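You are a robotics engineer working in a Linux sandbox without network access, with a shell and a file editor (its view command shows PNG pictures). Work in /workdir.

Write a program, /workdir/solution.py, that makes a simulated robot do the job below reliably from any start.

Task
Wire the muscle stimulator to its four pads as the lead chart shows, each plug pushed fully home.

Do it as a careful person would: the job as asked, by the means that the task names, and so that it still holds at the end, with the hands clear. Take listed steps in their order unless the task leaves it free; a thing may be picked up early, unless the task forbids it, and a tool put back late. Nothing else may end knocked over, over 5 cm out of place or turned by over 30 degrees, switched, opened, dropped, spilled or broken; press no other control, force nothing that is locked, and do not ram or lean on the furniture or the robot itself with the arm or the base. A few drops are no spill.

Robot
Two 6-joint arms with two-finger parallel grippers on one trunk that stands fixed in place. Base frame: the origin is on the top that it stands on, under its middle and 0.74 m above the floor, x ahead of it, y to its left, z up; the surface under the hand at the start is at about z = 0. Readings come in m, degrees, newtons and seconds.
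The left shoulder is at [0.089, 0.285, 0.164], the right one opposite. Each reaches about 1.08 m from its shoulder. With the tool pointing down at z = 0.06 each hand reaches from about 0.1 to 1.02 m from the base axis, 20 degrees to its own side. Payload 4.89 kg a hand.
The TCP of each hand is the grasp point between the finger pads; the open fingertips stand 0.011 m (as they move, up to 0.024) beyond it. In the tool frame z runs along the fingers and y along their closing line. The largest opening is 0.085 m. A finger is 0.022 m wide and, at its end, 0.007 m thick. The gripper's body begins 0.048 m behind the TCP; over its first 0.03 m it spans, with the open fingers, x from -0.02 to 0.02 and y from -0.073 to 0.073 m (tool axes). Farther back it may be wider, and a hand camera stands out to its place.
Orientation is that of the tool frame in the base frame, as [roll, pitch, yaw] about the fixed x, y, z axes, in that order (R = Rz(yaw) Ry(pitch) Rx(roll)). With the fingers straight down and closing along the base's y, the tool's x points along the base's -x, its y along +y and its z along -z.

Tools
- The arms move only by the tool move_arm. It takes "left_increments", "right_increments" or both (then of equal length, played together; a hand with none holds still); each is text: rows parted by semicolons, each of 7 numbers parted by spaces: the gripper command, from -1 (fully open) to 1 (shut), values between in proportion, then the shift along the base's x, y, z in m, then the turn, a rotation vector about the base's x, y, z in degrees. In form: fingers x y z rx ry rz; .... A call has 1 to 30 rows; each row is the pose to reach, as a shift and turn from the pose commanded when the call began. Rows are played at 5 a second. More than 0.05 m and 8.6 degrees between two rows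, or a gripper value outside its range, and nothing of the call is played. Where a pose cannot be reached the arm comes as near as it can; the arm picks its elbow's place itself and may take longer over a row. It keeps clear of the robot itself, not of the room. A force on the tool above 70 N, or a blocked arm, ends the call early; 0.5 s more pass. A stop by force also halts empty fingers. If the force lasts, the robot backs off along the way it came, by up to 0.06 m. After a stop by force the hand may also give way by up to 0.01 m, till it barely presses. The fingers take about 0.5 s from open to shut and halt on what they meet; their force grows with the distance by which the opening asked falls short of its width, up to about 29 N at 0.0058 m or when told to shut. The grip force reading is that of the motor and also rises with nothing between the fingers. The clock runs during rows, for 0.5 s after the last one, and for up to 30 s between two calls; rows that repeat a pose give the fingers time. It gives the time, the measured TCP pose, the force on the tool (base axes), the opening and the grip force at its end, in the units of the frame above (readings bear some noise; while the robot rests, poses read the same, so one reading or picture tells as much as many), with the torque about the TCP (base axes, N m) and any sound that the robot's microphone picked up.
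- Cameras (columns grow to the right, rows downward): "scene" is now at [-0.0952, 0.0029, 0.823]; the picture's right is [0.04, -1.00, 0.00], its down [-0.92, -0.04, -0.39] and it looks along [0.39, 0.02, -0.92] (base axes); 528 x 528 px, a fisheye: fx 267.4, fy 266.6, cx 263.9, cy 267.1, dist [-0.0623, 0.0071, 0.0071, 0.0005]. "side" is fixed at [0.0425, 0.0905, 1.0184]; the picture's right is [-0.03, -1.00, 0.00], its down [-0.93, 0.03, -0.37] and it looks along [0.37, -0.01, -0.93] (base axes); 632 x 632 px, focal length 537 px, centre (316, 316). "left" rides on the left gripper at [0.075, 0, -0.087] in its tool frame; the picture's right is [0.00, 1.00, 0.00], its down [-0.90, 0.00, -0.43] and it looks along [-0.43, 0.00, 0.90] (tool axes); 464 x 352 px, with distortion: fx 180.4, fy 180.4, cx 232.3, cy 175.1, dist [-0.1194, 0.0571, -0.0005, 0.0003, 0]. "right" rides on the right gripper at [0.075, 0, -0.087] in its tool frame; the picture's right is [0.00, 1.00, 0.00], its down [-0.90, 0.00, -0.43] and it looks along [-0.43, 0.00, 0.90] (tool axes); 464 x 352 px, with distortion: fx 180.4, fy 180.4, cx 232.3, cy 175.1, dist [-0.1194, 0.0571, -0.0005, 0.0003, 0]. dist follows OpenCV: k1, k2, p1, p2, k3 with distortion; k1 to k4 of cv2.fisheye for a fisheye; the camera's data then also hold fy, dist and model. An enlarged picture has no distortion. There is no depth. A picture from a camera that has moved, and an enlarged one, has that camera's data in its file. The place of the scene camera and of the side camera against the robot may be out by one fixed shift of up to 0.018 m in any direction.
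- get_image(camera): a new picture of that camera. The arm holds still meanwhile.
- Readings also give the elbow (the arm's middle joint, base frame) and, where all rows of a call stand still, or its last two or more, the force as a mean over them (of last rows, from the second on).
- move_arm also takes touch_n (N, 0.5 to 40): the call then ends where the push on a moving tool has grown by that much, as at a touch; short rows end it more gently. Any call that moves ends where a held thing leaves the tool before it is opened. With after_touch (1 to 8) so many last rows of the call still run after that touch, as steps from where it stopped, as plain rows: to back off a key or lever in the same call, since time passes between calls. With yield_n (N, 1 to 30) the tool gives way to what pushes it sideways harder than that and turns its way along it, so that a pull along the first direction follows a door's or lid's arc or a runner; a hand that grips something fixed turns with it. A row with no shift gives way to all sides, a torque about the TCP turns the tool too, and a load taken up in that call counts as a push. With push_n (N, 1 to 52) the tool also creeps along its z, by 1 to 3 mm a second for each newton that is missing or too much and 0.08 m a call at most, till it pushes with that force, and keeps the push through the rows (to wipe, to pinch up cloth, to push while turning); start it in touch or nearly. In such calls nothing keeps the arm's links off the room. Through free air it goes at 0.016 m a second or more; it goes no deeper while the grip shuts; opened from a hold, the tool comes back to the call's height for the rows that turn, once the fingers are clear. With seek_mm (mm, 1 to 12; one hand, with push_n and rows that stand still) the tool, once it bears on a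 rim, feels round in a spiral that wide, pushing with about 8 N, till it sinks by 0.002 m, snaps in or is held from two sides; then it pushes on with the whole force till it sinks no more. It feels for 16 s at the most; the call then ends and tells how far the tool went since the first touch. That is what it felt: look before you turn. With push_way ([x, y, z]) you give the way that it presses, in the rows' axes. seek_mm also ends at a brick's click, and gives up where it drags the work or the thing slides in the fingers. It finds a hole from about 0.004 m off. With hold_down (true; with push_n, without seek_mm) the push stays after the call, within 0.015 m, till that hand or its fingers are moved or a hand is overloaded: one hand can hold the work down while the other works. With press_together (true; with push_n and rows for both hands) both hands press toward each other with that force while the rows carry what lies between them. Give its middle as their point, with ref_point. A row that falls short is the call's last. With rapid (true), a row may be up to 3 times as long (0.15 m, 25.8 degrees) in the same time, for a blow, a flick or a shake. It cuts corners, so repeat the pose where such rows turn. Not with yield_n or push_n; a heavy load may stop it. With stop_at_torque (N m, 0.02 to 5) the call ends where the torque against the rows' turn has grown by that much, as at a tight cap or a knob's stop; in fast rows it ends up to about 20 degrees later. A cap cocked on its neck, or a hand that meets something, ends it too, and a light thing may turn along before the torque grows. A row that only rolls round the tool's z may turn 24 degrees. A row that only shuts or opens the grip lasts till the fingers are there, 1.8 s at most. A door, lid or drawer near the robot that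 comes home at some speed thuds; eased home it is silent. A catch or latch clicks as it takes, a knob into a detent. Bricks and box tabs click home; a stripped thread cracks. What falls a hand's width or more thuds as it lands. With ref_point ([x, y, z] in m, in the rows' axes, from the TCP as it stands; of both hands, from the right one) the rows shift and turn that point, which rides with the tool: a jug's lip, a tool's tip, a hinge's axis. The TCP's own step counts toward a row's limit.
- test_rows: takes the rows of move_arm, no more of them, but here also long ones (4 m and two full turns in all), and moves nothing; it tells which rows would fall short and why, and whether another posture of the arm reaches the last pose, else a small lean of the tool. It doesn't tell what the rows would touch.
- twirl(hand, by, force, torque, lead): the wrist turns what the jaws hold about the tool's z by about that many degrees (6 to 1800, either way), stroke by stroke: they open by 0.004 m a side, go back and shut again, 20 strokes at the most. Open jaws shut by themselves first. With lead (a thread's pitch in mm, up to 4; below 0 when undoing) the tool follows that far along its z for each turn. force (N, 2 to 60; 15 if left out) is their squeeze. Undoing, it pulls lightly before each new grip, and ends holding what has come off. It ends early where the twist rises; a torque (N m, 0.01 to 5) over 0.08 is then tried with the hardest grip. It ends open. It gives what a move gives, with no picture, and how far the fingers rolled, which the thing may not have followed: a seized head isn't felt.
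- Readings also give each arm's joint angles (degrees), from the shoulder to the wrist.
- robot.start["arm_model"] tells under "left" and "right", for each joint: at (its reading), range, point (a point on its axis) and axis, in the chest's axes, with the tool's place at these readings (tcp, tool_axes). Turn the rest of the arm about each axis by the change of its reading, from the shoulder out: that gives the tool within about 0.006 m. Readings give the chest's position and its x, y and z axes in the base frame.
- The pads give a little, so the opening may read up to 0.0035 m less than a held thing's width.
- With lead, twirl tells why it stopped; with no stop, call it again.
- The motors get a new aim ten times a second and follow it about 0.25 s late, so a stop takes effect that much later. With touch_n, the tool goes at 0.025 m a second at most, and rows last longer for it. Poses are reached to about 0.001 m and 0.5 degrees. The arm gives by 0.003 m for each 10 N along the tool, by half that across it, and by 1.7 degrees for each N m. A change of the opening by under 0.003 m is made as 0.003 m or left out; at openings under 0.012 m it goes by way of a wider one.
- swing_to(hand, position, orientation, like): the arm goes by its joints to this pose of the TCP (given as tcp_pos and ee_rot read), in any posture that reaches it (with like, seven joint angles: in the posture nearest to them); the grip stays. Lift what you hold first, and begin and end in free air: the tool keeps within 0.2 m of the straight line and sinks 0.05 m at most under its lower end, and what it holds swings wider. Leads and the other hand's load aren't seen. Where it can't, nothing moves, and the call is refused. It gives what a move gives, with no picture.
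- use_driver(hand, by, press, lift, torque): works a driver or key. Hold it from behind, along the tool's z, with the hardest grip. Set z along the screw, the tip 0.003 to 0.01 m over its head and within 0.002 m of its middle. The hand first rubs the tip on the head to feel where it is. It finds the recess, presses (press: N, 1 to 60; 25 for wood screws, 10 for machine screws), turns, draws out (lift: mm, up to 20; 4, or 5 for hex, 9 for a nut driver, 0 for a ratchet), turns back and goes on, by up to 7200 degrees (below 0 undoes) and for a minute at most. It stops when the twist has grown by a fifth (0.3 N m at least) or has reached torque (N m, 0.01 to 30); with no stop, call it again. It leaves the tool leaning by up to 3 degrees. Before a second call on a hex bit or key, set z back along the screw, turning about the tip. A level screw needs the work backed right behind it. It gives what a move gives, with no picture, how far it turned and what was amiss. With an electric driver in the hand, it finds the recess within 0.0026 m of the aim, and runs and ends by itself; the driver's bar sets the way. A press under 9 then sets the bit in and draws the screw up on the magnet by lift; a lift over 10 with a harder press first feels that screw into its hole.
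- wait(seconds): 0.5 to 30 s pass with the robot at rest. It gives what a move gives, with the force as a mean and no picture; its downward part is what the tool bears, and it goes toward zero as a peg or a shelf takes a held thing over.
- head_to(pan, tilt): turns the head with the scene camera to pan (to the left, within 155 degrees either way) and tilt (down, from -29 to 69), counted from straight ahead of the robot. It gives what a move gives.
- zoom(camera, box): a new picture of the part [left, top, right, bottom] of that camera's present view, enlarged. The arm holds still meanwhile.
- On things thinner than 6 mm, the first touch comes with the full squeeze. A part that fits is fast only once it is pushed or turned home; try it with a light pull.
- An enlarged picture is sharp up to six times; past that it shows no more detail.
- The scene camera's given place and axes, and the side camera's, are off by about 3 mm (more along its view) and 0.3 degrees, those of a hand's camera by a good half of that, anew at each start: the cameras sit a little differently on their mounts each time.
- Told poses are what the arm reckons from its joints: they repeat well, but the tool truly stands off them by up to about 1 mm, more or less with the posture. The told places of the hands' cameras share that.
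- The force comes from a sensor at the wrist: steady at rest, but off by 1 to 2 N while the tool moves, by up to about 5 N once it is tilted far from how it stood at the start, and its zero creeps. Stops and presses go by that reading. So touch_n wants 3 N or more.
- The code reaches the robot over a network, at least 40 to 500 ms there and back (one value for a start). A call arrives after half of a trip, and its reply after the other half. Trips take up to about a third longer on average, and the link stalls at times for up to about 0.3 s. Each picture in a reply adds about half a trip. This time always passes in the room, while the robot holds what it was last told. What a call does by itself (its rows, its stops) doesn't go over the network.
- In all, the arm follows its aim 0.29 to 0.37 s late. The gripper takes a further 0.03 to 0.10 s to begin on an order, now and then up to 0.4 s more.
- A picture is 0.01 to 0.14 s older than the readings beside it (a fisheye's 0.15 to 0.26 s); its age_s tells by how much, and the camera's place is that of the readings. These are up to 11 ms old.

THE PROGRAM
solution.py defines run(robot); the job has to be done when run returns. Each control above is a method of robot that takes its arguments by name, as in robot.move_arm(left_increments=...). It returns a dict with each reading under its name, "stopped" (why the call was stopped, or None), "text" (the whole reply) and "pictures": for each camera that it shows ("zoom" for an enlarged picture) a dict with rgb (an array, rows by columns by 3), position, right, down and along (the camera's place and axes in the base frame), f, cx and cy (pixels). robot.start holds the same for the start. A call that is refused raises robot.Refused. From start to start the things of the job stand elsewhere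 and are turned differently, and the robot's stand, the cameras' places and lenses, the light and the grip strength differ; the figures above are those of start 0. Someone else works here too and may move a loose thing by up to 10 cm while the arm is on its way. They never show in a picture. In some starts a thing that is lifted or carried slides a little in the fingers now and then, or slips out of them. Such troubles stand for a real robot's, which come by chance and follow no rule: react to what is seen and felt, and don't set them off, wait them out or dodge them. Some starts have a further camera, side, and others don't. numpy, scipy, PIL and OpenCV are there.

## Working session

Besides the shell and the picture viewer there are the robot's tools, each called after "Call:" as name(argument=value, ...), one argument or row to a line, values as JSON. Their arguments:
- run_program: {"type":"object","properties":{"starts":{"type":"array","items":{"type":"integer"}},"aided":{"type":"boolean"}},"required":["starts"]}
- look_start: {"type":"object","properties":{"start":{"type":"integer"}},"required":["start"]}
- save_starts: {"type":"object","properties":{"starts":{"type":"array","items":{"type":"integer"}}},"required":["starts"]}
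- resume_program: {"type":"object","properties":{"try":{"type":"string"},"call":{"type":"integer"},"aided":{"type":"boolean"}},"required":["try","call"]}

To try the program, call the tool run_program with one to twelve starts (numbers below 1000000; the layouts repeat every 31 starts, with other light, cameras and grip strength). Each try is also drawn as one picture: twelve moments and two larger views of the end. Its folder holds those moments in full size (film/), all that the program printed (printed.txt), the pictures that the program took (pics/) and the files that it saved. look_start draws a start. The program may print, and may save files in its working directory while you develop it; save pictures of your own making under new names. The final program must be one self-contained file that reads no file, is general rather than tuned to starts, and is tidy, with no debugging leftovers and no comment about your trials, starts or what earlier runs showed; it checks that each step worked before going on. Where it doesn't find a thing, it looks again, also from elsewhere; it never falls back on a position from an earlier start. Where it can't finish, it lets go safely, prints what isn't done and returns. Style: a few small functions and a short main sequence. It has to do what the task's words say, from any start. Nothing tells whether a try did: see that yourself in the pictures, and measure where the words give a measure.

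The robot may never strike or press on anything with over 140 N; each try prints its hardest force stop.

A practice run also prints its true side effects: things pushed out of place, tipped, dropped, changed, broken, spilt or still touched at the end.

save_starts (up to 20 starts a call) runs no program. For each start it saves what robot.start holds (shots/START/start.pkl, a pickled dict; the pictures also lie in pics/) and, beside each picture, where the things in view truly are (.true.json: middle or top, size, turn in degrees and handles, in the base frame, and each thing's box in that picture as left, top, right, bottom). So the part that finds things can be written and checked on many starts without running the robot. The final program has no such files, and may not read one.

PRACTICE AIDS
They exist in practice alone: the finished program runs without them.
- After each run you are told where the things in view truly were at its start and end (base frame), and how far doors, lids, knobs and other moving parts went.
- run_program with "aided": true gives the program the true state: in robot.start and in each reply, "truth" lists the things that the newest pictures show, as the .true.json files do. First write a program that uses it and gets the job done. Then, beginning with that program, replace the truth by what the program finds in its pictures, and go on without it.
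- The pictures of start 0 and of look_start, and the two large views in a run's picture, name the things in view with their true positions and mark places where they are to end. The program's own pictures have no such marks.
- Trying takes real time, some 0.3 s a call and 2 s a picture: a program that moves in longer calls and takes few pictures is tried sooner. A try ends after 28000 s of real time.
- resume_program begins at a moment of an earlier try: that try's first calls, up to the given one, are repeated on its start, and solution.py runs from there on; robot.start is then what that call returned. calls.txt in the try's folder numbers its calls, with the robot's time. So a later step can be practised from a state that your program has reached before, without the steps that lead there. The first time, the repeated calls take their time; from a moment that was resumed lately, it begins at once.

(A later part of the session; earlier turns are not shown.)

```bash
cd /workdir && cat src/p1_vision.py
```

```text
# ---------------------------------------------------------------- pictures

def project(pic, points):
    """Pixels of base-frame points; the slight distortion of a hand camera is left out."""
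    p = np.asarray(points) - pic['position']
    ray = np.stack([p @ pic['right'], p @ pic['down']], -1) / np.maximum(p @ pic['along'], 1e-4)[..., None]
    if pic.get('model') == 'fisheye':
        r = np.linalg.norm(ray, axis=-1, keepdims=True) + 1e-9
        ray *= np.arctan(r) * np.polyval([*pic['dist'][::-1], 1], np.arctan(r) ** 2) / r
    return ray * pic['f'] + [pic['cx'], pic['cy']]


def sample(image, pixels):
    return cv2.remap(np.float32(image), np.float32(pixels), None, cv2.INTER_LINEAR, borderMode=cv2.BORDER_REPLICATE)


def log_colours(pic):
    """The picture in logarithms, with its exposure and colour cast taken out."""
    rgb = np.float32(pic['rgb'])
    white = np.median(rgb[rgb.sum(-1) >= np.median(rgb.sum(-1))], 0)
    return np.log((rgb / (white + 1) + 0.08) / 1.08)


def top_view(pics, points):
    """The colours that the pictures show at a grid of points; neutral where none shows them."""
    total, weights = 0, 1e-6
    for pic in pics:
        pixels = project(pic, points)
        margin = np.minimum(pixels, np.array(pic['rgb'].shape[1::-1]) - 1 - pixels).min(-1, keepdims=True)
        weight = np.clip(margin / 25, 0, 1) * (pic['f'] / 500) ** 4
        total, weights = total + weight * sample(log_colours(pic), pixels), weights + weight
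    return np.float32(total / weights)


def tint(log, colour):
    """About 1 where the picture has this lead's colour, 0 where it is grey or of another colour."""
    red, green, blue = np.moveaxis(log, -1, 0)
    chroma = (red - green + 1.155j * (blue - (red + green) / 2)) * np.exp(-1j * np.radians(HUES[colour]))
    return np.float32(np.maximum(chroma.real - 2.5 * np.maximum(abs(chroma.imag) - 0.15 * chroma.real, 0), 0)
                      / CHROMA[colour])


def disc(diameter, step):
    return cv2.getStructuringElement(cv2.MORPH_ELLIPSE, (int(diameter / step) | 1,) * 2)


def contrast(log, step):
    """Local contrast, limited so that print under glare counts as much as any."""
    grey = cv2.GaussianBlur(log[..., 0], (0, 0), 0.001 / step)
    return np.tanh((grey - cv2.GaussianBlur(grey, (0, 0), 0.004 / step)) / 0.04)


def balanced(*zones):
    """A template from (zone, weight) pairs: the weighted sum of the image's means over the zones."""
    return sum(weight * zone / zone.sum() for zone, weight in zones)


def plug_template(u, v):
    half = BODY / 2
    return balanced((inside(u, v, (-half, half, -0.005, 0.005)), 0.8),
                    (inside(u, v, (-half - 0.016, -half, -0.002, 0.002)), 0.2),
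                    (inside(u, abs(v), (-half, half, 0.007, 0.011)), -0.5),
                    (inside(u, abs(v), (-half - 0.01, -half - 0.001, 0.0045, 0.008)), -0.25),
                    (inside(u, v, (half + 0.001, half + 0.009, -0.006, 0.006)), -0.5))


def cord_template(u, v):
    return balanced((inside(u, v, (-0.01, 0.01, -0.0014, 0.0014)), 1),
                    (inside(u, abs(v), (-0.012, 0.012, 0.004, 0.009)), -2.5))


def board_template(u, v):
    r = np.hypot(abs(u) - PADS[0, 0], abs(v) - PADS[0, 1]) - DISC_RADIUS
    return balanced(((r > 0) & (r < 0.006), 0.5), ((r < 0) & (r > -0.006), -0.5))


def case_template(u, v):
    def rim(box, near, far):
        grow = np.array([-1, 1, -1, 1])
        return inside(u, v, box + far * grow) & ~inside(u, v, box + near * grow)
    return sum(balanced((rim(box, -0.004, 0), weight), (rim(box, 0, 0.004), -weight))
               for box, weight in ((CASE, 0.15), (LABEL, -0.2), (DISPLAY, 0.15)))


def match(image, step, template, reach, yaws, slant=(0, 0)):
    """For each pixel, the best score of the template over these turns, and that turn.

    A round thing looks wider from the side; slant is how far the line of sight runs for each metre that it falls.
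    """
    offsets, scores = grid([-round(reach / step) * step] * 2, [round(reach / step) * step] * 2, step), []
    for yaw in yaws:
        along, across = turn(UP, yaw)[:2, :2].T
        kernel = template(offsets @ along, offsets @ across / np.hypot(1, across @ slant))
        scores.append(cv2.filter2D(np.float32(image), -1, np.float32(kernel), borderType=cv2.BORDER_CONSTANT))
    return np.max(scores, 0), np.asarray(yaws)[np.argmax(scores, 0)]


def peaks(score, yaw, xy, least, apart):
    """Poses (x, y, 0, yaw) at the score's peaks, the best first."""
    score, found = score.copy(), []
    while score.max() > least:
        best = np.unravel_index(score.argmax(), score.shape)
        found.append(np.array([*xy[best], 0, yaw[best]]))
        score[np.linalg.norm(xy - xy[best], axis=-1) < apart] = 0
    return found


def find_flat(pics, end, low, high, yaws, least):
    """Pose of the thing that takes this end of the leads, within a rectangle, or None."""
    template, z = (board_template, BOARD_TOP) if end == 'pad' else (case_template, CASE_TOP)
    step = 0.002
    xy = grid(np.subtract(low, 0.1), np.add(high, 0.1), step)
    score, yaw = match(contrast(top_view(pics, at_height(xy, z)), step), step, template, 0.11, yaws)
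    DEBUG.append((end, round(score.max(), 2)))
    return next(iter(peaks(score, yaw, xy, least, 9)), None)


def lead_mask(log, colour, step):
    """Soft mask of a colour, cut at half of its local strength so that shade and blur do not matter."""
    strength = cv2.morphologyEx(tint(log, colour), cv2.MORPH_CLOSE, disc(0.003, step))
    nearby = cv2.dilate(strength, disc(0.009, step))
    mask = np.clip((strength / np.maximum(nearby, 0.45) - 0.35) / 0.3, 0, 1) * (nearby > 0.38)
    bulky = cv2.morphologyEx(np.uint8(strength > 0.25), cv2.MORPH_OPEN, disc(0.032, step))
    return mask * (1 - cv2.dilate(bulky, disc(0.012, step)))


def find_plugs(mask, xy, step, yaws, slant=(0, 0)):
    """Poses of the plugs that lie in a mask: the middle of the body, and the way the pin points."""
    thick = cv2.morphologyEx(mask, cv2.MORPH_OPEN, disc(0.007 * np.hypot(1, np.hypot(*slant)), step))
    score, yaw = match((mask + thick) / 2, step, plug_template, 0.033, yaws, slant)
    return peaks(score * (score == cv2.dilate(score, disc(0.02, step))), yaw, xy, 0.6, 0.01)


def find_cord(mask, xy, step, yaws, apart):
    """Poses along a cord, wherever it runs with none of its own colour close by."""
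    score, yaw = match(mask, step, cord_template, 0.016, yaws)
    return peaks(score, yaw, xy, 0.4, apart)


# ---------------------------------------------------------------- reading

def read_letters(patches):
    """The letters A to D, one in each of four grey patches."""
    models = [np.float32([list(row) for row in rows.split()]) for rows in GLYPHS.values()]
    likeness = np.zeros((4, 4))
    for row, patch in zip(likeness, patches):
        parts, _ = ndimage.label(patch < np.mean(np.percentile(patch, [8, 92])))
        sizes = np.bincount(parts.ravel(), minlength=2)[1:]
        if sizes.max():
            letter = parts == sizes.argmax() + 1
            letter = cv2.resize(np.float32(letter[ndimage.find_objects(np.uint8(letter))[0]]), (5, 7),
                                interpolation=cv2.INTER_AREA)
            row[:] = [1 - abs(letter - model).mean() for model in models]
    rows, order = linear_sum_assignment(-likeness)
    DEBUG.append(likeness.round(2))
    if np.sort(likeness[rows, order])[1] < 0.7:
        raise Trouble('the letters are not legible')
    return [list(GLYPHS)[k] for k in order]


def find_bars(pic):
    """The chart's coloured bars from the top down, each as (colour, left end, right end) in pixels."""
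    log, choices = log_colours(pic), []
    for colour in HUES:
        parts, _ = ndimage.label(tint(log, colour) > 0.4)
        choices.append([])
        for part in np.flatnonzero(np.bincount(parts.ravel())[1:] > 100) + 1:
            pixels = np.argwhere(parts == part)[:, ::-1]
            middle = pixels.mean(0)
            _, spread, (way, _) = np.linalg.svd(pixels - middle, full_matrices=False)
            if spread[1] < 0.12 * spread[0] and abs(way[0]) > 0.6:
                along = (pixels - middle) @ way * np.sign(way[0])
                choices[-1].append((colour, *(middle + way * np.sign(way[0]) * t for t in (along.min(), along.max()))))
    for bars in product(*choices):
        left, right = np.array([bar[1:] for bar in bars]).swapaxes(0, 1)
        length = np.linalg.norm(right - left, axis=1).mean()
        if np.ptp(right - left, axis=0).max() < 0.25 * length and np.ptp(left, axis=0).max() < 0.8 * length:
            return sorted(bars, key=lambda bar: bar[2][1])
    raise Trouble('the lead chart is not in view')


def chart_sheet(bars):
    """The map from (share of a bar's length, line) on the chart to pixels."""
    ends = [(side, row) for row in range(4) for side in (0, 1)]
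    return cv2.findHomography(np.float32(ends), np.float32([end for bar in bars for end in bar[1:]]))[0]


def read_chart(pic):
    """(colour, pad letter) for the outputs 1 to 4."""
    bars = find_bars(pic)
    sheet = chart_sheet(bars)
    spots = np.stack(np.meshgrid(np.linspace(1.03, 1.21, 36), np.linspace(-0.5, 0.5, 48)), -1)
    grey = log_colours(pic).max(-1)
    letters = read_letters([sample(grey, cv2.perspectiveTransform(spots + [0, row], sheet)) for row in range(4)])
    return [(bar[0], letter) for bar, letter in zip(bars, letters)]


def read_pads(pic, board):
    """The letter beside each of the board's pads."""
    spots = -grid((-0.02, -0.013), (0.02, 0.013), 0.0005)
    return read_letters([top_view([pic], placed(board, at_height(spots + [u, 2.03 * v], BOARD_TOP))).max(-1)
                         for u, v, _ in PADS])


# ---------------------------------------------------------------- fitting outlines

def fit_edges(pic, image, outline, guess, spread, reaches, least):
    """Adjust the parameters of an outline till it lies on the image's edges; also gives the share that does.

    outline(p) gives points on the edges, and for each a step toward the side where the image is higher.
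    """
    p, image = np.array(guess, float), cv2.GaussianBlur(np.float32(image), (0, 0), 0.8)
    for reach in reaches:
        points, uphill = outline(p)
        pixels = project(pic, points)
        along = project(pic, points + 1e-4 * uphill[:, 1]) - pixels
        normal = unit(along[:, ::-1] * [1, -1])
        normal *= np.sign(((project(pic, points + 1e-4 * uphill[:, 0]) - pixels) * normal).sum(1))[:, None]
        offsets = np.arange(-reach - 1, reach + 1.1, 0.25)
        profile = sample(image, pixels[:, None] + offsets[:, None] * normal[:, None])
        slope, offsets = (profile[:, 8:] - profile[:, :-8]) / 2, offsets[4:-4]
        steep = slope.max(1, keepdims=True)
        weight = np.maximum(slope - 0.6 * steep, 0) * (abs(offsets - offsets[slope.argmax(1), None]) < 3) + 1e-12
        edge = (weight * offsets).sum(1) / weight.sum(1)
        shown = ((pixels > 3) & (pixels < np.array(image.shape[::-1]) - 4)).all(1)
        used = shown & (steep[:, 0] > least) & (abs(edge) < reach - 0.5)

        def misses(q):
            return (((project(pic, outline(q)[0]) - pixels) * normal).sum(1) - edge)[used] / max(reach / 6, 0.5)

        def costs(q):
            miss = misses(q)
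            return np.r_[np.sign(miss) * np.sqrt(np.log1p(miss ** 2)), (q - guess) / spread]
        p = least_squares(costs, p, x_scale=spread, xtol=1e-4, ftol=1e-4).x
    return p, (abs(misses(p)) < 2).sum() / max(shown.sum(), 40)


def ring(middle, radius, count):
    """A level circle's points, with the outward and the running direction at each."""
    out = np.array([heading(a) for a in np.linspace(0, 360, count, endpoint=False)])
    return middle + radius * out, np.stack([out, np.cross(UP, out)], 1)


def frame_edges(box, z, sign):
    """A level rectangle's points, with the outward (or inward) and the running direction at each."""
    corners = np.array([[box[0], box[2], z], [box[1], box[2], z], [box[1], box[3], z], [box[0], box[3], z]])
    sides = [(np.linspace(a, b, 24)[2:-2], unit(b - a)) for a, b in zip(corners, np.roll(corners, -1, 0))]
    return (np.vstack([points for points, _ in sides]),
            np.vstack([np.tile([sign * np.cross(way, UP), way], (20, 1, 1)) for _, way in sides]))


def joined(parts):
    return tuple(np.concatenate(part) for part in zip(*parts))


def flat_edges(end, eye):
    """The sharp edges of the board or the stimulator seen from a point, all in its own frame."""
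    if end == 'output':
        return joined([frame_edges(LABEL, CASE_TOP, 1), frame_edges(DISPLAY, CASE_TOP, -1)])
    points, steps = joined([ring([*pad[:2], DISC_TOP], DISC_RADIUS, 40) for pad in PADS])
    points[((eye - points) * steps[:, 0]).sum(1) > 0, 2] = BOARD_TOP
    return joined([(points, steps)] + [ring(pad, HOLE_RADIUS, 16) for pad in PADS])


def fit_flat(pic, end, pose):
    """Exact pose (x, y, z, yaw, roll, pitch) of the board or the stimulator in a picture."""
    points, steps = flat_edges(end, (pic['position'] - pose[:3]) @ turn(UP, pose[3]))
    fitted, share = fit_edges(pic, np.exp(log_colours(pic)[..., 0]), lambda p: (placed(p, points), steps @ tilted(p).T),
                              np.r_[pose[:4], 0, 0], np.array([0.01, 0.01, 0.003, 5, 0.3, 0.3]), (12, 6, 3, 3), 0.01)
    DEBUG.append(('flat', round(share, 2), fitted))
    if share < 0.3:
        raise Trouble(f'the {THINGS[end]} is not where it should be')
    return fitted


def plug_axes(axis, toward):
    """Columns: the way of the pin, the side, and the way across that lies nearest to the given one."""
    side = unit(np.cross(toward, axis))
    return np.c_[axis, side, np.cross(axis, side)]


def plug_edges(eye, middle, axis, swell):
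    """The outline of a plug seen from a point: the sides of its body and its sleeve, and the body's rims."""
    _, side, facing = plug_axes(axis, eye - middle).T
    profile = np.vstack([np.linspace((BODY / 2 - 0.001, PLUG_RADIUS), (0.002 - BODY / 2, PLUG_RADIUS), 16),
                         np.linspace((-BODY / 2, SLEEVE_RADII[0]), (-BODY / 2 - SLEEVE, SLEEVE_RADII[1]), 12)[5:-1]])
    along, radius, parts = profile[:, :1], profile[:, 1:], []
    grazing = radius / ((eye - middle) @ facing)
    for hand in (side, -side):
        out = grazing * facing + np.sqrt(1 - grazing ** 2) * hand
        parts.append((middle + along * axis + (radius + swell) * out, [[-normal, axis] for normal in out]))
        for way, fillet, angles in ((axis, 0, range(26, 66, 3)), (-axis, FILLET, range(52, 74, 2))):
            half = -facing if (eye - middle) @ way > BODY / 2 else facing
            cos, sin = np.cos(np.radians(angles))[:, None], np.sin(np.radians(angles))[:, None]
            core = middle + (BODY / 2 - fillet) * way + (PLUG_RADIUS - fillet) * (cos * half + sin * hand)
            normal = unit(np.cross(cos * hand - sin * half, eye - core))
            normal *= np.sign(normal @ way)[:, None]
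            parts.append((core + (fillet + swell) * normal, np.stack([-normal, cos * hand - sin * half], 1)))
    return joined(parts)


def chroma(pic, colour):
    """How much of this colour the picture has, in a measure that blur leaves edges in place in."""
    red, green, blue = np.moveaxis(np.exp(log_colours(pic)), -1, 0)
    amount = ((red - green + 1.155j * (blue - (red + green) / 2)) * np.exp(-1j * np.radians(HUES[colour]))).real
    return amount / np.percentile(amount, 98)


def fit_plug(pic, colour, middle, axis, spread):
    """Exact middle and axis of a plug; spread is how far it may be off: along, aside, in depth, pitch and heading."""
    axes = plug_axes(axis, pic['position'] - middle)

    def pose(p):
        return middle + axes @ p[:3], turn(axes[:, 1:] @ p[3:5], 1) @ axis
    fitted, share = fit_edges(pic, chroma(pic, colour), lambda p: plug_edges(pic['position'], *pose(p), p[5]),
                              np.zeros(6), np.r_[spread, 0.0001], (24, 10, 4, 3), 0.02)
    DEBUG.append(('plug', round(float(share), 2), fitted * [1e3, 1e3, 1e3, 1, 1, 1e3]))
    if share < 0.35:
        raise Trouble(f'the {colour} plug is not where it should be')
    return pose(fitted)


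def seat_gap(pic, colour, hole, way):
    """How far the plug in a hole stands out from home, or None if no plug of this colour is seen there."""
    _, side, facing = plug_axes(way, pic['position'] - hole).T
    step, flank = 0.00025, 0.0046
    out = np.arange(-0.03, 0.07, step)
    lines = hole - out[:, None] * way + np.array([[-flank], [flank]])[..., None] * side
    log = sample(log_colours(pic), project(pic, lines))
    hidden = np.clip(np.max([tint(log, other) for other in HUES if other != colour], 0) / 0.3 - 0.5, 0, 1)
    seen = 1.02 - ndimage.maximum_filter1d(hidden, 9)
    flanks, seen = (np.clip(tint(log, colour) / 0.6, 0, 1) * seen).sum(0), seen.sum(0)
    slant = abs((pic['position'] - hole) @ way / ((pic['position'] - hole) @ facing))
    half, gaps = BODY / 2 + slant * np.sqrt(PLUG_RADIUS ** 2 - flank ** 2), np.arange(-0.003, PIN, step)
    beyond = abs(out - BODY / 2 - gaps[:, None]) - half
    zones = (beyond < 0, 0.5), (abs(beyond + 0.002) < 0.002, 0.5), (abs(beyond - 0.002) < 0.002, -1)
    scores = sum(weight * (zone @ flanks) / (zone @ seen) for zone, weight in zones)
    DEBUG.append(('seat', colour, round(float(scores.max()), 2), round(float(gaps[scores.argmax()] * 1e3), 1), round(float(scores[gaps < 0.0012].max()), 2)))
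    return gaps[np.argmax(scores + 0.13 * (gaps < HOME - 0.0007))] if scores.max() > 0.33 else None


def finger_middle(pic, pose, opening):
    """Where along the tool's y the picture shows the middle between the two pads."""
    step, reach = 0.00005, 0.005
    y, z = np.meshgrid(np.arange(-1, 1 + 1e-6, step / (opening / 2 + 0.009 + reach)) * (opening / 2 + 0.009 + reach),
                       np.linspace(-0.008, 0.018, 27))
    faces = sample(log_colours(pic).mean(-1), project(pic, pose[0] + np.dstack([0 * y + PAD_HALF, y, z]) @ pose[1].T))
    edges = np.sqrt(abs(ndimage.gaussian_filter1d(faces.mean(0), 3, order=1)))
    edges -= ndimage.gaussian_filter1d(edges, 20)
    shifts = np.arange(-round(reach / step), round(reach / step) + 1)
    pad = np.arange(round((opening / 2 - 0.0003) / step), round((opening / 2 + 0.0085) / step))
    middles = len(edges) // 2 + shifts[:, None]
    return shifts[(edges[middles + pad] * edges[middles - pad]).sum(1).argmax()] * step


DEBUG = []
```

```bash
cd /workdir && sed -i -E "s/'(p[0-9]_[a-z]+)'/'\1.py'/" /tmp/e1.py && python /tmp/e1.py && ./build.sh && cat plan.py && cat tv1.py && cat tv.py && cat /tmp/b.py /tmp/a.py && python tab.py
```

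```text
from tv1 import *
def describe(sc):
    print('  ',sc.poses['pad'][[0,1,3]].round(2).tolist(),sc.poses['output'][[0,1,3]].round(2).tolist(),'order',[l.colour[0] for l in open_work(sc)])
    sl=plan_slide(sc)
    if sl: print('   slide',sl[0],round(sl[2],3),np.round(sl[1][1][:,2],2).tolist(),round(room(sc,sl[0],sl[1]),3))
    for l in sc.leads:
        t0=time.time(); sc.arms=fake_arms(); o=f'pinned({pinned_by(sc,l)}) ' if pinned_by(sc,l) else ''; l.setbacks=[sc.poses['output'][:2]]
        try:
            DEBUG.clear(); pl,act,args=plan_step(sc,l); o+=act.__name__+' '
            if act is move_lead: o+=f'{args[0]} {args[1][:2].round(2).tolist()} {args[2]} hang {DEBUG[1][2]:.2f} land {DEBUG[1][1][0][[0,1,3]].round(2).tolist()} {DEBUG[1][1][1]}'
            else: o+=f'{args[1]} lean {args[2]}'
        except Trouble as t: o+=str(t)
        print('  ',l.colour[:3],o,f'{time.time()-t0:.1f}s',flush=True)
if __name__=='__main__':
  ims=[]
  for i in map(int,sys.argv[1:]):
    pics,T=survey_data(i); ch=chartpic(pics)
    sc=survey(FakeHead(pics,ch),fake_arms(),mkleads()); print('start',i); ims.append(draw(sc,pics)); describe(sc)
  show(ims,2,f'v/p{sys.argv[1]}.png')
from tv import *
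import tv
import sys
def draw(scene,pics,z=0.004):
    step=0.002; xy=grid((0,-0.5),(0.66,1.0),step); im=np.ascontiguousarray(np.uint8(np.clip(vis(top_view(pics,at_height(xy,z)))*1.1,0,255))[::-1,::-1])
    def px(p): return (int(round((1.0-p[1])/step)),int(round((0.66-p[0])/step)))
    for p in scene.clutter: cv2.circle(im,px(p),0,(255,0,255),-1)
    cv2.line(im,px((0,scene.wall)),px((0.66,scene.wall)),(255,0,255),1)
    for c in HUES:
        for p in scene.cords[c]: cv2.line(im,px(p[:3]-0.004*heading(p[3])),px(p[:3]+0.004*heading(p[3])),(0,0,0),1)
        for p in scene.plugs[c]: cv2.circle(im,px(p),5,(255,255,255),1); cv2.line(im,px(p),px(p[:3]+0.035*heading(p[3])),(0,255,255),1)
    for pose,box in ((scene.poses['pad'],BOARD),(scene.poses['output'],CASE)):
        cv2.polylines(im,[np.int32([px(placed(pose,[u,v,0])) for u,v in ((box[0],box[2]),(box[1],box[2]),(box[1],box[3]),(box[0],box[3]))])],True,(255,128,0),1)
    return im
class FakeHead(Head):
    def __init__(s,pics,chart=None): s.pics=list(pics); s.chart=chart; s.first=None
    def look_over(s,*a): return s.pics.pop(0)
    def behind_chart(s,xy): return np.zeros(xy.shape[:-1],bool) if s.chart is None else Head.behind_chart(s,xy)
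def mkleads(): return [Lead('red',0,'C',2),Lead('blue',1,'B',1),Lead('yellow',2,'D',3),Lead('green',3,'A',0)]
def chartpic(pics):
    for p in pics:
        try: find_bars(p); return p
        except Trouble: pass
if __name__=='__main__':
    ims=[]
    for i in map(int,sys.argv[1:]):
        pics,T=survey_data(i); t0=time.time(); sc=survey(FakeHead(pics,chartpic(pics)),fake_arms(),mkleads()); ims.append(draw(sc,pics)); print(i,round(time.time()-t0,1),round(sc.wall,3),[len(sc.cords[c]) for c in HUES],[len(sc.plugs[c]) for c in HUES])
    show(ims,2)
import pickle,time,glob
exec(''.join(open(f).read() for f in sorted(glob.glob('src/p[0-8]*.py'))))
np.set_printoptions(precision=1,suppress=True,linewidth=200)
def P(run,n): return pickle.load(open(f'runs/{run}/{n}.pkl','rb'))
def survey_data(i):
    D=[P(f'012_start{i}',f's{k}') for k in (0,1,2,3)]; T={}
    for d in D:
        for t in d['truth']: T[(t['name'],tuple(t['centre']))]=t
    return [d['pic'] for d in D[1:]],list(T.values())
def show(ims,cols,name='v/m.png'):
    ims=[np.uint8(np.clip(i,0,255)) for i in ims]; ims=[np.dstack([i]*3) if i.ndim==2 else i for i in ims]
    H=max(i.shape[0] for i in ims);W=max(i.shape[1] for i in ims)
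    ims=[cv2.copyMakeBorder(i,0,H-i.shape[0]+2,0,W-i.shape[1]+2,0) for i in ims]
    while len(ims)%cols: ims.append(ims[0]*0)
    cv2.imwrite(name,np.vstack([np.hstack(ims[i:i+cols]) for i in range(0,len(ims),cols)])[...,::-1])
def vis(V): return np.exp(V)*150-12
def Z(run,n): return P(run,f'z{n:03d}')
def scene_of(run,n,seated={}):
    from tv1 import FakeHead,mkleads
    leads=mkleads()
    for l in leads: l.seated={e:None for e in seated.get(l.colour,())}; l.gaps={e:0 for e in l.seated}
    chart=[z for z in (Z(run,k) for k in range(1,6)) if z['who'].startswith('look<look_at_chart')][-1]['pic']
    import re
    m=re.search(r"'shift', array\(\[(.*?)\]",open(f'runs/{run}/log.txt').read()); sh=np.array(eval('['+m.group(1)+']')) if m else 0
    pics=[dict(p,position=p['position']+sh) for p in (Z(run,n+k)['pic'] for k in range(3))]; chart=dict(chart,position=chart['position']+sh)
    return survey(FakeHead(pics,chart),fake_arms(),leads),pics
def gaps(scene,hand,pose):
    q=inverse(hand,pose)
    if q is None: return None
    (_, links, base), tool = forward(hand, q), hand_balls(pose); balls = np.vstack([tool, links])
    g=[scene.wall - 0.005 - (balls[:, 1] + balls[:, 3]).max(), np.subtract(*np.vstack([tool[~FINGER_BALLS], links])[:, 2:].T).min() + 0.01]
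    for tree, top in scene.obstacles: g.append((np.hypot(tree.query(balls[:, :2])[0], np.maximum(balls[:, 2] - top, 0)) - balls[:, 3]).min())
    for ours, theirs, kept in ((balls[:len(tool) + 6], base, 0.036), (tool, links[-9:], 0.03),(tool, links[8:14], 0.03), (balls, scene.arms[OTHER[hand]].balls, 0.028),(balls,POST_BALLS,0)):
        g.append((cdist(ours[:, :3], theirs[:, :3]) - ours[:, 3:] - theirs[:, 3]).min() - kept)
    return np.round(q).astype(int).tolist(),np.round(np.array(g)*1e3).astype(int).tolist()
def tcp(z,h='right'): return np.array(z['read'][h+'_tcp_pos']),Rotation.from_euler('xyz',z['read'][h+'_ee_rot'],degrees=True).as_matrix()

class FakeArm(Arm):
    def __init__(s,hand): s.hand=hand; s.taken_at=None; s.opening=GAPE; s.force=np.zeros(3); s.rows=0; s.set(forward(hand,PARK)[0])
    def set(s,pose): s.pose=s.told=pose; s.q=inverse(s.hand,pose); s.balls=arm_balls(s.hand,s.q)
    def play(s,poses,**o):
        s.rows+=len(poses); s.set(poses[-1]); s.force=np.array([0,0,o.get('push_n',0.)]); return True
def fake_arms(): return {h:FakeArm(h) for h in MIRROR}
check_seats=lambda *a: None
import sys; sys.path.insert(0,'/workdir')
from tv1 import *
def rp(p,e): return np.array(p),Rotation.from_euler('xyz',e,degrees=True).as_matrix()
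for run,n,seated,case,at in (('028_start6',34,{'red':['pad']},[0.3259,0.4897,0.0015,-4.34],rp([0.2444,0.5648,0.0556],[170,-7,-3])),('028_start14',199,{'red':['pad'],'blue':THINGS,'green':THINGS,'yellow':THINGS},[0.3477,0.4378,0.002,6.4],rp([0.2526,0.5031,0.0542],[155,5,4]))):
    sc,pics=scene_of(run,n,seated); sc.poses['output']=np.array(case); sc.map_obstacles(); sc.arms['left'].set(at)
    B=brace_options(sc,'right'); g=arm_gaps(B,'left',[at]); print(run,len(B),sc.arms['left'].q, 'elbow',forward('left',sc.arms['left'].q)[1][14:17,:3]*100)
    for (c,pose,balls),gg in sorted(zip(B,g),key=lambda x:-x[1])[:8]:
        q=inverse('right',pose); path=swung('right',PARK,inverse('right',backed(pose,0.06)),0.045) if inverse('right',backed(pose,0.06)) is not None else []
        print(round(c*1e4),pose[0]*100,pose[1][:,2],pose[1][:,0],q.round(),round(gg*1e3),gaps(sc,'right',backed(pose,0.06)),[round(clearance(sc,'right',p)*1e3) for p in path[::2]])
    t0=time.time()
    try: brace(sc,'left',X); print('ok')
    except Trouble as t: print(t)
    print(time.time()-t0)
t0=time.time()
for _ in range(100): clearance(sc,'left',at)
print((time.time()-t0)*10,'ms')
import sys; sys.path.insert(0,'/workdir')
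from tv1 import *
def table(sc):
    print(sc.poses['output'],sc.poses['pad'],sc.wall)
    for hand in MIRROR:
        B=brace_options(sc,OTHER[hand]); print(hand,'braces of other',len(B))
        for l in sc.leads:
            hole,way=sc.hole(l,'output'); line=f'  {l.output+1} '
            for lean in LEANS['output']:
                hold=planned_hold(lean); best=None
                for a in range(-55,56,5):
                    ac=turn(way,a)@-UP; poses=[entry_pose(hold,hole,way,ac,d) for d in (-0.012,PIN)]; views=viewpoints(hold,'output',hole,way,ac)
                    g=(room(sc,hand,*poses),room(sc,hand,*views),min((0.985-stretch(hand,p))/3 for p in (*poses,*views)),arm_gaps(B,hand,poses).max())
                    if best is None or min(g)>min(best[1]): best=(a,g)
                line+=f'| {lean:3d}: {best[0]:3d} '+','.join(f'{max(x,-.099)*1e3:3.0f}' for x in best[1])
            print(line)
if __name__=='__main__':
  ims=[]
  for run,n in (('028_start6',int(sys.argv[1])),('028_start14',int(sys.argv[2]))):
    sc,pics=scene_of(run,n); table(sc); ims.append(draw(sc,pics))
  show(ims,1)
{'name': 'red plug', 'centre': [0.204, -0.156, 0.006], 'size': [0.012, 0.012, 0.052], 'yaw': -102.0, 'tilt': 90, 'foot_top_z': [-0.001, 0.013], 'box': [442, 414, 450, 442]}
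{'yellow lead', 'blue plug', 'muscle stimulator', 'blue lead', 'lead chart', 'green plug', 'green lead', 'red plug', 'yellow plug', 'leaflet', 'red lead'}
0  C(0.58,-0.09,-85) S(0.37,0.20,-82) R:(0.20,-0.16,-12)(0.19,-0.20,-6) B:(0.23,-0.24,39)(0.24,-0.30,20) Y:(0.17,0.35,11)(0.18,0.31,11) G:(0.29,0.41,20)(0.31,0.37,17)
1  C(0.55,0.21,-82) S(0.37,0.42,-80) R:(0.29,0.00,11)(0.30,-0.04,11) B:(0.14,-0.08,6)(0.14,-0.12,6) Y:(0.11,0.61,30)(0.13,0.57,30) G:(0.24,0.59,-12)(0.23,0.55,-12)
2  S(0.35,0.49,-92) C(0.53,0.22,-88) R:(0.11,0.15,40)(0.14,0.11,39) B:(0.24,0.04,0)(0.24,-0.00,0) Y:(0.29,0.78,-11)(0.28,0.73,-11) G:(0.17,0.66,-6)(0.17,0.62,-6)
3  C(0.62,0.04,-86) S(0.38,0.20,-96) R:(0.20,-0.19,-32)(0.18,-0.23,-32) B:(0.33,-0.29,0)(0.33,-0.34,0) Y:(0.23,0.53,21)(0.25,0.49,21) G:(0.14,0.24,37)
4  C(0.59,0.17,-94) S(0.37,0.42,-80) R:(0.31,0.11,15)(0.32,0.06,15) B:(0.12,0.01,-6)(0.12,-0.04,-6) Y:(0.12,0.64,-32)(0.10,0.60,-32) G:(0.25,0.51,-21)(0.23,0.46,-21)
5  C(0.50,0.28,-108) R:(0.28,0.00,-23)(0.26,-0.04,-23) B:(0.17,-0.10,-25)(0.15,-0.14,-25) Y:(0.16,0.69,-9)(0.16,0.64,-9) G:(0.33,0.58,12)(0.34,0.54,12)
6  C(0.49,0.31,-83) R:(0.10,0.13,-32)(0.07,0.10,-39) B:(0.16,0.01,-9)(0.16,-0.04,-17) Y:(0.31,0.84,10)(0.32,0.79,10) G:(0.19,0.66,-16)(0.17,0.62,-16)
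7  C(0.57,0.09,-89) R:(0.36,0.01,17)(0.37,-0.03,17) B:(0.17,-0.05,-31)(0.14,-0.09,-31) Y:(0.17,0.57,-21)(0.15,0.53,-21) G:(0.31,0.57,17)(0.32,0.53,17)
8  C(0.61,0.18,-84) R:(0.14,0.09,-20)(0.13,0.05,-20) B:(0.37,-0.12,-19)(0.36,-0.16,-19) Y:(0.31,0.68,-16)(0.30,0.64,-15) G:(0.18,0.57,17)(0.19,0.53,18)
9  C(0.62,-0.05,-88) S(0.35,0.22,-85) R:(0.22,-0.19,18)(0.24,-0.23,18) B:(0.36,-0.32,35)(0.39,-0.36,35) Y:(0.33,0.54,8)(0.34,0.49,8) G:(0.17,0.34,7)(0.17,0.29,7)
10  C(0.58,0.02,-72) S(0.37,0.19,-96) R:(0.35,-0.20,4)(0.36,-0.25,4) B:(0.31,-0.28,6)(0.32,-0.33,6) Y:(0.28,0.49,-29)(0.26,0.45,-29) G:(0.12,0.30,3)(0.12,0.25,3)
11  C(0.57,0.19,-85) S(0.34,0.39,-89) R:(0.18,-0.00,-7)(0.18,-0.05,-7) B:(0.35,-0.10,-16)(0.34,-0.14,-16) Y:(0.33,0.71,-25)(0.31,0.67,-25) G:(0.20,0.48,-12)(0.19,0.44,-12)
12  C(0.59,0.17,-90) R:(0.18,0.05,-3)(0.18,0.00,-3) B:(0.34,-0.03,7)(0.35,-0.07,7) Y:(0.25,0.76,21)(0.27,0.71,21) G:(0.22,0.65,3)(0.23,0.60,3)
13  S(0.36,0.46,-87) C(0.61,0.29,-92) R:(0.15,0.12,-17)(0.14,0.07,-17) B:(0.21,0.06,-5)(0.20,0.01,-5) Y:(0.11,0.64,-15) G:(0.27,0.64,35)(0.30,0.60,35)
14  C(0.49,0.28,-83) S(0.33,0.44,-88) R:(0.12,0.12,32)(0.15,0.09,32) B:(0.25,-0.03,16)(0.27,-0.07,16) Y:(0.15,0.68,-23)(0.13,0.64,-23) G:(0.18,0.57,-37)(0.16,0.54,-37)
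15  S(0.36,0.41,-86) C(0.60,0.26,-86) R:(0.36,0.01,-26)(0.34,-0.04,-26) B:(0.12,0.00,-20)(0.10,-0.04,-20) Y:(0.25,0.67,37)(0.28,0.64,37) G:(0.23,0.59,-1)(0.23,0.55,-1)
16  C(0.51,0.25,-102) S(0.33,0.39,-94) R:(0.15,0.02,30)(0.17,-0.02,30) B:(0.21,-0.11,-19)(0.19,-0.15,-19) Y:(0.15,0.58,31)(0.17,0.54,31) G:(0.15,0.48,31)(0.18,0.45,31)
17  C(0.61,0.26,-94) R:(0.15,0.14,-25)(0.13,0.10,-25) B:(0.27,-0.02,-26)(0.25,-0.07,-26) Y:(0.25,0.73,26)(0.27,0.69,26) G:(0.25,0.57,21)(0.26,0.53,21)
18  C(0.59,0.20,-101) R:(0.22,0.09,17)(0.23,0.04,17) B:(0.21,-0.02,-36)(0.18,-0.05,-36) Y:(0.24,0.71,27)(0.26,0.67,27) G:(0.23,0.54,-7)(0.23,0.50,-7)
19  C(0.55,0.18,-101) S(0.31,0.35,-90) R:(0.23,-0.05,17)(0.24,-0.10,17) B:(0.08,-0.13,-5)(0.08,-0.17,-5) Y:(0.33,0.62,-14)(0.32,0.57,-14) G:(0.23,0.50,-21)(0.21,0.46,-21)
20  C(0.47,0.24,-78) R:(0.08,0.15,-18)(0.07,0.11,-18) B:(0.14,-0.02,11)(0.15,-0.07,11) Y:(0.09,0.61,14)(0.10,0.57,14) G:(0.27,0.66,4)(0.28,0.62,4)
```

```bash
cd /workdir && sed -i "s/else: o+=f'{args\[1\]} lean {args\[2\]}'/else: o+=f'{args[1]} {args[2]} lean {args[3]}'/" plan.py && (timeout 560 python plan.py 0 1 2 3 4 5 6 7 8 9 > /tmp/pa.txt 2>&1 & timeout 560 python plan.py 10 11 12 13 14 15 16 17 18 19 20 > /tmp/pb.txt 2>&1; wait); cat /tmp/pa.txt /tmp/pb.txt
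```

```text
start 0
   [0.2, 0.09, -3.0] [0.38, 0.2, 6.0] order ['r', 'b', 'y', 'g']
   red plug_in pad right lean 48 1.4s
   blu plug_in pad right lean 48 0.8s
   yel plug_in output right lean 16 1.1s
   gre move_lead left [0.54, 0.46] (0, 0) hang 0.24 land [0.54, 0.19, 75.0] 90 3.2s
start 1
   [0.33, 0.16, 6.0] [0.37, 0.42, 9.0] order ['g', 'r', 'b', 'y']
   red move_lead right [0.55, 0.01] (180, -20) hang 0.25 land [0.16, 0.16, -75.0] 90 3.7s
   blu plug_in pad left lean 48 0.7s
   yel move_lead left [0.33, 0.7] (0, 0) hang 0.19 land [0.31, 0.71, -30.0] -90 3.1s
   gre pinned(output) move_lead left [0.28, 0.59] (0, 20) hang 0.04 land [0.51, 0.51, 60.0] 180 3.5s
start 2
   [0.3, 0.26, 6.0] [0.36, 0.5, -3.0] order ['g', 'r', 'b', 'y']
   red pinned(pad) move_lead right [0.15, 0.18] (0, 0) hang 0.04 land [0.14, 0.09, 0.0] 0 3.1s
   blu move_lead left [0.47, -0.0] (0, 20) hang 0.22 land [0.54, 0.51, 75.0] 90 3.9s
   yel plug_in output left lean 7 0.7s
   gre pinned(output) move_lead left [0.23, 0.62] (0, 20) hang 0.05 land [0.51, 0.54, 60.0] 180 3.7s
start 3
   [0.18, 0.06, 18.0] [0.39, 0.2, -6.0] order ['g', 'r', 'b', 'y']
   red plug_in pad right lean 42 1.4s
   blu move_lead right [0.57, -0.29] (0, 0) hang 0.24 land [0.31, -0.11, -15.0] -90 2.8s
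   yel move_lead left [0.37, 0.54] (0, 0) hang 0.13 land [0.41, 0.46, -45.0] 0 5.1s
   gre move_lead left [0.33, 0.39] (0, -20) hang 0.24 land [0.36, -0.01, -75.0] 90 4.2s
start 4
   [0.18, 0.22, -3.0] [0.37, 0.42, 9.0] order ['g', 'r', 'b', 'y']
   red move_lead left [0.52, -0.03] (180, -20) hang 0.22 land [0.34, 0.11, -120.0] -90 4.2s
   blu plug_in pad left lean 48 0.8s
   yel move_lead left [0.35, 0.63] (0, 0) hang 0.17 land [0.24, 0.64, 0.0] -90 2.5s
   gre pinned(output) move_lead left [0.24, 0.47] (0, 20) hang 0.01 land [0.51, 0.51, 60.0] 180 2.7s
start 5
   [0.23, 0.16, 6.0] [0.31, 0.4, 3.0] order ['r', 'b', 'y', 'g']
   slide right 0.033 [0.05, 0.77, -0.64] 0.009
   red plug_in pad right lean 48 1.0s
   blu move_lead right [0.41, -0.14] (0, 0) hang 0.25 land [0.16, -0.11, 15.0] 90 3.7s
   yel plug_in output left lean 7 0.8s
   gre move_lead left [0.56, 0.59] (180, 0) hang 0.24 land [0.41, 0.04, -45.0] 90 3.8s
start 6
   [0.25, 0.26, 3.0] [0.3, 0.49, -3.0] order ['g', 'r', 'b', 'y']
   slide left 0.033 [0.05, -0.77, -0.64] 0.011
   red plug_in pad left lean 42 0.8s
   blu move_lead right [0.41, -0.04] (0, 0) hang 0.25 land [0.36, 0.06, -30.0] 90 2.8s
   yel its output is out of reach 0.6s
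   gre pinned(output) move_lead left [0.22, 0.61] (0, 20) hang 0.04 land [0.34, 0.69, 15.0] 180 4.1s
start 7
   [0.23, 0.15, -3.0] [0.34, 0.4, 0.0] order ['r', 'b', 'y', 'g']
   slide right 0.022 [0.09, 0.64, -0.76] 0.012
   red move_lead right [0.45, 0.08] (180, 0) hang 0.12 land [0.39, 0.09, -75.0] 180 5.4s
   blu move_lead right [0.4, -0.13] (0, 0) hang 0.25 land [0.16, -0.06, 15.0] 90 3.9s
   yel move_lead left [0.39, 0.63] (180, 0) hang 0.25 land [0.49, 0.41, 60.0] 90 3.4s
   gre move_lead left [0.55, 0.61] (180, 0) hang 0.25 land [0.49, 0.46, 60.0] 90 2.0s
start 8
   [0.35, 0.16, 0.0] [0.39, 0.41, 3.0] order ['r', 'b', 'y', 'g']
   red pinned(pad) move_lead right [0.18, 0.08] (0, 0) hang 0.04 land [0.19, -0.01, 0.0] 180 2.7s
   blu move_lead right [0.61, -0.2] (0, 0) hang 0.25 land [0.49, -0.16, 90.0] 90 6.2s
   yel plug_in output left lean -5 0.9s
   gre move_lead left [0.38, 0.59] (0, 0) hang 0.19 land [0.14, 0.24, -75.0] -90 5.6s
start 9
   [0.27, -0.03, -6.0] [0.36, 0.22, 6.0] order ['g', 'r', 'b', 'y']
   red pinned(pad) move_lead right [0.26, -0.18] (180, 0) hang 0.04 land [0.29, -0.24, 30.0] 180 5.3s
   blu move_lead right [0.61, -0.28] (180, 0) hang 0.24 land [0.44, 0.01, -90.0] -90 4.0s
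   yel move_lead left [0.43, 0.51] (0, 0) hang 0.09 land [0.51, 0.39, -60.0] 0 4.6s
   gre pinned(output) move_lead left [0.23, 0.31] (160, 20) hang 0.06 land [0.51, 0.26, 60.0] 180 5.2s
start 10
   [0.21, -0.01, 0.0] [0.38, 0.19, -6.0] order ['g', 'r', 'b', 'y']
   red plug_in pad right lean 48 1.5s
   blu plug_in pad right lean 48 0.9s
   yel plug_in output right lean 16 0.8s
   gre pinned(output) move_lead left [0.19, 0.26] (180, 35) hang 0.06 land [0.19, -0.21, 15.0] 180 3.8s
Traceback (most recent call last):
  File "/workdir/plan.py", line 17, in <module>
    pics,T=survey_data(i); ch=chartpic(pics)
           ~~~~~~~~~~~^^^
  File "/workdir/tv.py", line 6, in survey_data
    D=[P(f'012_start{i}',f's{k}') for k in (0,1,2,3)]; T={}
       ~^^^^^^^^^^^^^^^^^^^^^^^^^
  File "/workdir/tv.py", line 4, in P
    def P(run,n): return pickle.load(open(f'runs/{run}/{n}.pkl','rb'))
                                     ~~~~^^^^^^^^^^^^^^^^^^^^^^^^^^^^
FileNotFoundError: [Errno 2] No such file or directory: 'runs/012_start11/s0.pkl'
```

```bash
cd /workdir && ls runs | tr '\n' ' '; ls shots; python /tmp/b.py 2>&1 | tail -30
```

```text
003_start0 004_start0 005_start0 006_start0 007_start0 008_start0 009_start0 010_start0 011_start0 011_start2 011_start6 012_start0 012_start1 012_start10 012_start2 012_start3 012_start4 012_start5 012_start6 012_start7 012_start8 012_start9 013_start0 014_start0 015_start0 015_start7 016_start11 017_start0 018_start1 018_start11 019_start11 020_start11 021_start0 021_start11 022_start11 022_start14 022_start17 022_start2 022_start6 022_start7 023_start10 023_start11 023_start14 023_start2 024_start10 024_start11 024_start14 024_start2 025_start10 026_start10 027_start10 027_start14 027_start19 027_start6 028_start1 028_start14 028_start6 028_start8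 029_start6 0
1
10
11
12
13
14
15
16
17
18
19
2
20
3
4
5
6
7
8
9
028_start6 18 [-83.1 -30.7 154.9 114.7  82.4  92.6] elbow [[ 3.4 20.5 53. ]
 [10.7 19.6 53. ]
 [18.  18.7 53. ]]
68 [34.5 39.1 10.4] [ 0.   0.9 -0.4] [ 0.  -0.4 -0.9] [ 52.  55.  86. 204.  55. -16.] 10 ([49, 48, 97, 207, 52, -18], [559, 73, 14, 50, 59, 53, 98, 389, 230, 106, 38, 99]) [66, 43, 5, 38, -25, -96, -104, -106, -126, -118, -111, -66, -38, -23, -8, 11, 16]
68 [34.5 39.1 10.4] [ 0.   0.9 -0.4] [0.  0.4 0.9] [ 52.  55.  86. 204.  55. 164.] 10 ([49, 48, 97, 207, 52, 162], [559, 94, 14, 50, 97, 97, 98, 389, 230, 106, 38, 99]) [73, 33, 11, 7, -21, -82, -102, -109, -110, -118, -111, -66, -33, -17, 3, 12, 16]
35 [35.7 54.9 11.5] [ 0.   0.6 -0.8] [ 0.  -0.8 -0.6] [ 62.  69.  28. 129.  74. -24.] -18 ([60, 60, 40, 131, 74, -25], [384, 153, 21, 67, 171, 175, 184, 623, 332, 150, -3, 33]) [63, 45, 4, 45, -23, -88, -72, -110, -81, -112, -88, -40, -21, -5]
35 [35.7 54.9 11.5] [ 0.   0.6 -0.8] [0.  0.8 0.6] [ 62.  69.  28. 129.  74. 156.] -18 ([60, 60, 40, 131, 74, 155], [369, 153, 21, 67, 201, 231, 208, 623, 332, 150, -3, 33]) [71, 33, 15, 3, -21, -86, -79, -74, -69, -112, -88, -40, -21, -5]
15 [34.8 40.8 11.8] [-0.1  0.2 -1. ] [-1.  -0.   0.1] [ 58.  54.  48. 108.  77.  59.] -22 ([57, 50, 45, 103, 77, 58], [474, 161, 37, 75, 147, 153, 172, 608, 332, 149, -2, 51]) [67, 35, 19, 39, -44, -102, -126, -84, -101, -65, -13]
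35 [35.7 54.9 11.5] [ 0.   0.6 -0.8] [-1.  0.  0.] [ 62.  69.  28. 129.  74.  66.] -23 ([60, 60, 40, 131, 74, 65], [375, 153, 35, 60, 181, 199, 208, 623, 332, 150, -5, 33]) [67, 39, 6, 30, -18, -88, -87, -76, -69, -112, -88, -40, -21, -7]
35 [34.5 40.  11.5] [ 0.   0.6 -0.8] [-1.  0.  0.] [ 57.  45.  75. 151.  72.  62.] -30 ([55, 38, 80, 148, 71, 60], [524, 159, 48, 65, 129, 128, 149, 479, 321, 145, -21, 65]) [68, 40, 10, 34, -22, -87, -122, -126, -107, -122, -92, -65, -36]
55 [33.6 39.6 10.9] [ 0.4  0.7 -0.6] [ 0.2 -0.7 -0.7] [ 63.  49.  86. 190.  93. -28.] -31 ([63, 41, 95, 191, 93, -28], [540, 127, 74, 49, 109, 89, 72, 408, 268, 105, -16, 26]) [64, 47, 8, 40, -30, -91, -111, -106, -108, -124, -137, -110, -87, -50, -27]
ok
2.2645907402038574
028_start14 11 [-71.3 -21.3 150.  103.7  84.8 112.7] elbow [[ 1.1 27.4 56. ]
 [ 8.  25.  56. ]
 [15.  22.7 56. ]]
55 [37.1 34.9 10.9] [ 0.4  0.7 -0.6] [ 0.2 -0.7 -0.7] [ 58.  46.  93. 194.  89. -31.] 10 ([58, 38, 102, 195, 88, -31], [543, 128, 36, 46, 110, 91, 79, 43, 152, 82, 119, 63, 93, 373, 262, 105, 20, 54]) [64, 50, 11, 38, -8, -64, -100, -144, -134, -121, -104, -60, -35, -11, 4, 18]
55 [37.1 34.9 10.9] [ 0.4  0.7 -0.6] [-0.2  0.7  0.7] [ 58.  46.  93. 194.  89. 149.] 10 ([58, 38, 102, 195, 88, 149], [543, 140, 36, 46, 110, 110, 79, 104, 152, 91, 119, 65, 93, 373, 262, 105, 17, 54]) [71, 39, 16, 13, -7, -67, -117, -144, -134, -121, -104, -63, -52, -28, -11, 15]
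35 [36.4 50.2 11.5] [ 0.   0.6 -0.8] [ 0.  -0.8 -0.6] [ 60.  60.  47. 138.  73. -26.] -12 ([58, 52, 55, 138, 72, -27], [388, 159, 9, 67, 170, 175, 178, 200, 113, 221, 124, 138, 143, 581, 329, 149, 12, 45]) [64, 43, 8, 49, -25, -98, -123, -124, -98, -102, -46, 0, 22]
35 [36.4 50.2 11.5] [ 0.   0.6 -0.8] [0.  0.8 0.6] [ 60.  60.  47. 138.  73. 154.] -12 ([58, 52, 55, 138, 72, 153], [373, 159, 9, 67, 207, 233, 203, 204, 113, 221, 124, 188, 147, 581, 329, 149, 12, 45]) [71, 35, 16, 5, -10, -74, -110, -127, -86, -111, -71, -13, 2, 9]
55 [36.3 42.4 10.9] [ 0.4  0.7 -0.6] [ 0.2 -0.7 -0.7] [ 62.  52.  79. 186.  92. -29.] -16 ([62, 44, 89, 188, 92, -29], [469, 128, 43, 43, 110, 90, 76, 83, 99, 78, 82, 39, 83, 443, 274, 109, -38, 27]) [63, 49, 10, 36, -11, -70, -119, -155, -148, -142, -139, -88, -63, -44, -40, -40]
55 [36.3 42.4 10.9] [ 0.4  0.7 -0.6] [-0.2  0.7  0.7] [ 62.  52.  79. 186.  92. 151.] -16 ([62, 44, 89, 188, 92, 151], [469, 140, 43, 43, 135, 128, 100, 83, 99, 78, 82, 96, 83, 443, 274, 109, -38, 27]) [70, 38, 16, 9, -9, -67, -105, -155, -148, -142, -139, -88, -63, -44, -40, -40]
35 [36.4 50.2 11.5] [ 0.   0.6 -0.8] [-1.  0.  0.] [ 60.  60.  47. 138.  73.  64.] -20 ([58, 52, 55, 138, 72, 63], [379, 159, 28, 61, 184, 201, 203, 204, 112, 221, 120, 170, 137, 581, 329, 149, 7, 45]) [68, 36, 11, 32, -17, -82, -123, -123, -98, -102, -46, -12, 4]
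15 [37.8 36.1 11.9] [ 0.1  0.2 -1. ] [-1.   0.  -0.1] [ 59.  46.  64. 125.  90.  59.] -21 ([59, 41, 64, 120, 90, 59], [478, 168, 31, 76, 146, 156, 173, 185, 157, 218, 138, 124, 127, 546, 336, 145, -4, 47]) [66, 42, 19, 43, -12, -85, -135, -113, -100, -74, -34, -6]
ok
0.6055281162261963
0.5719327926635742 ms
```

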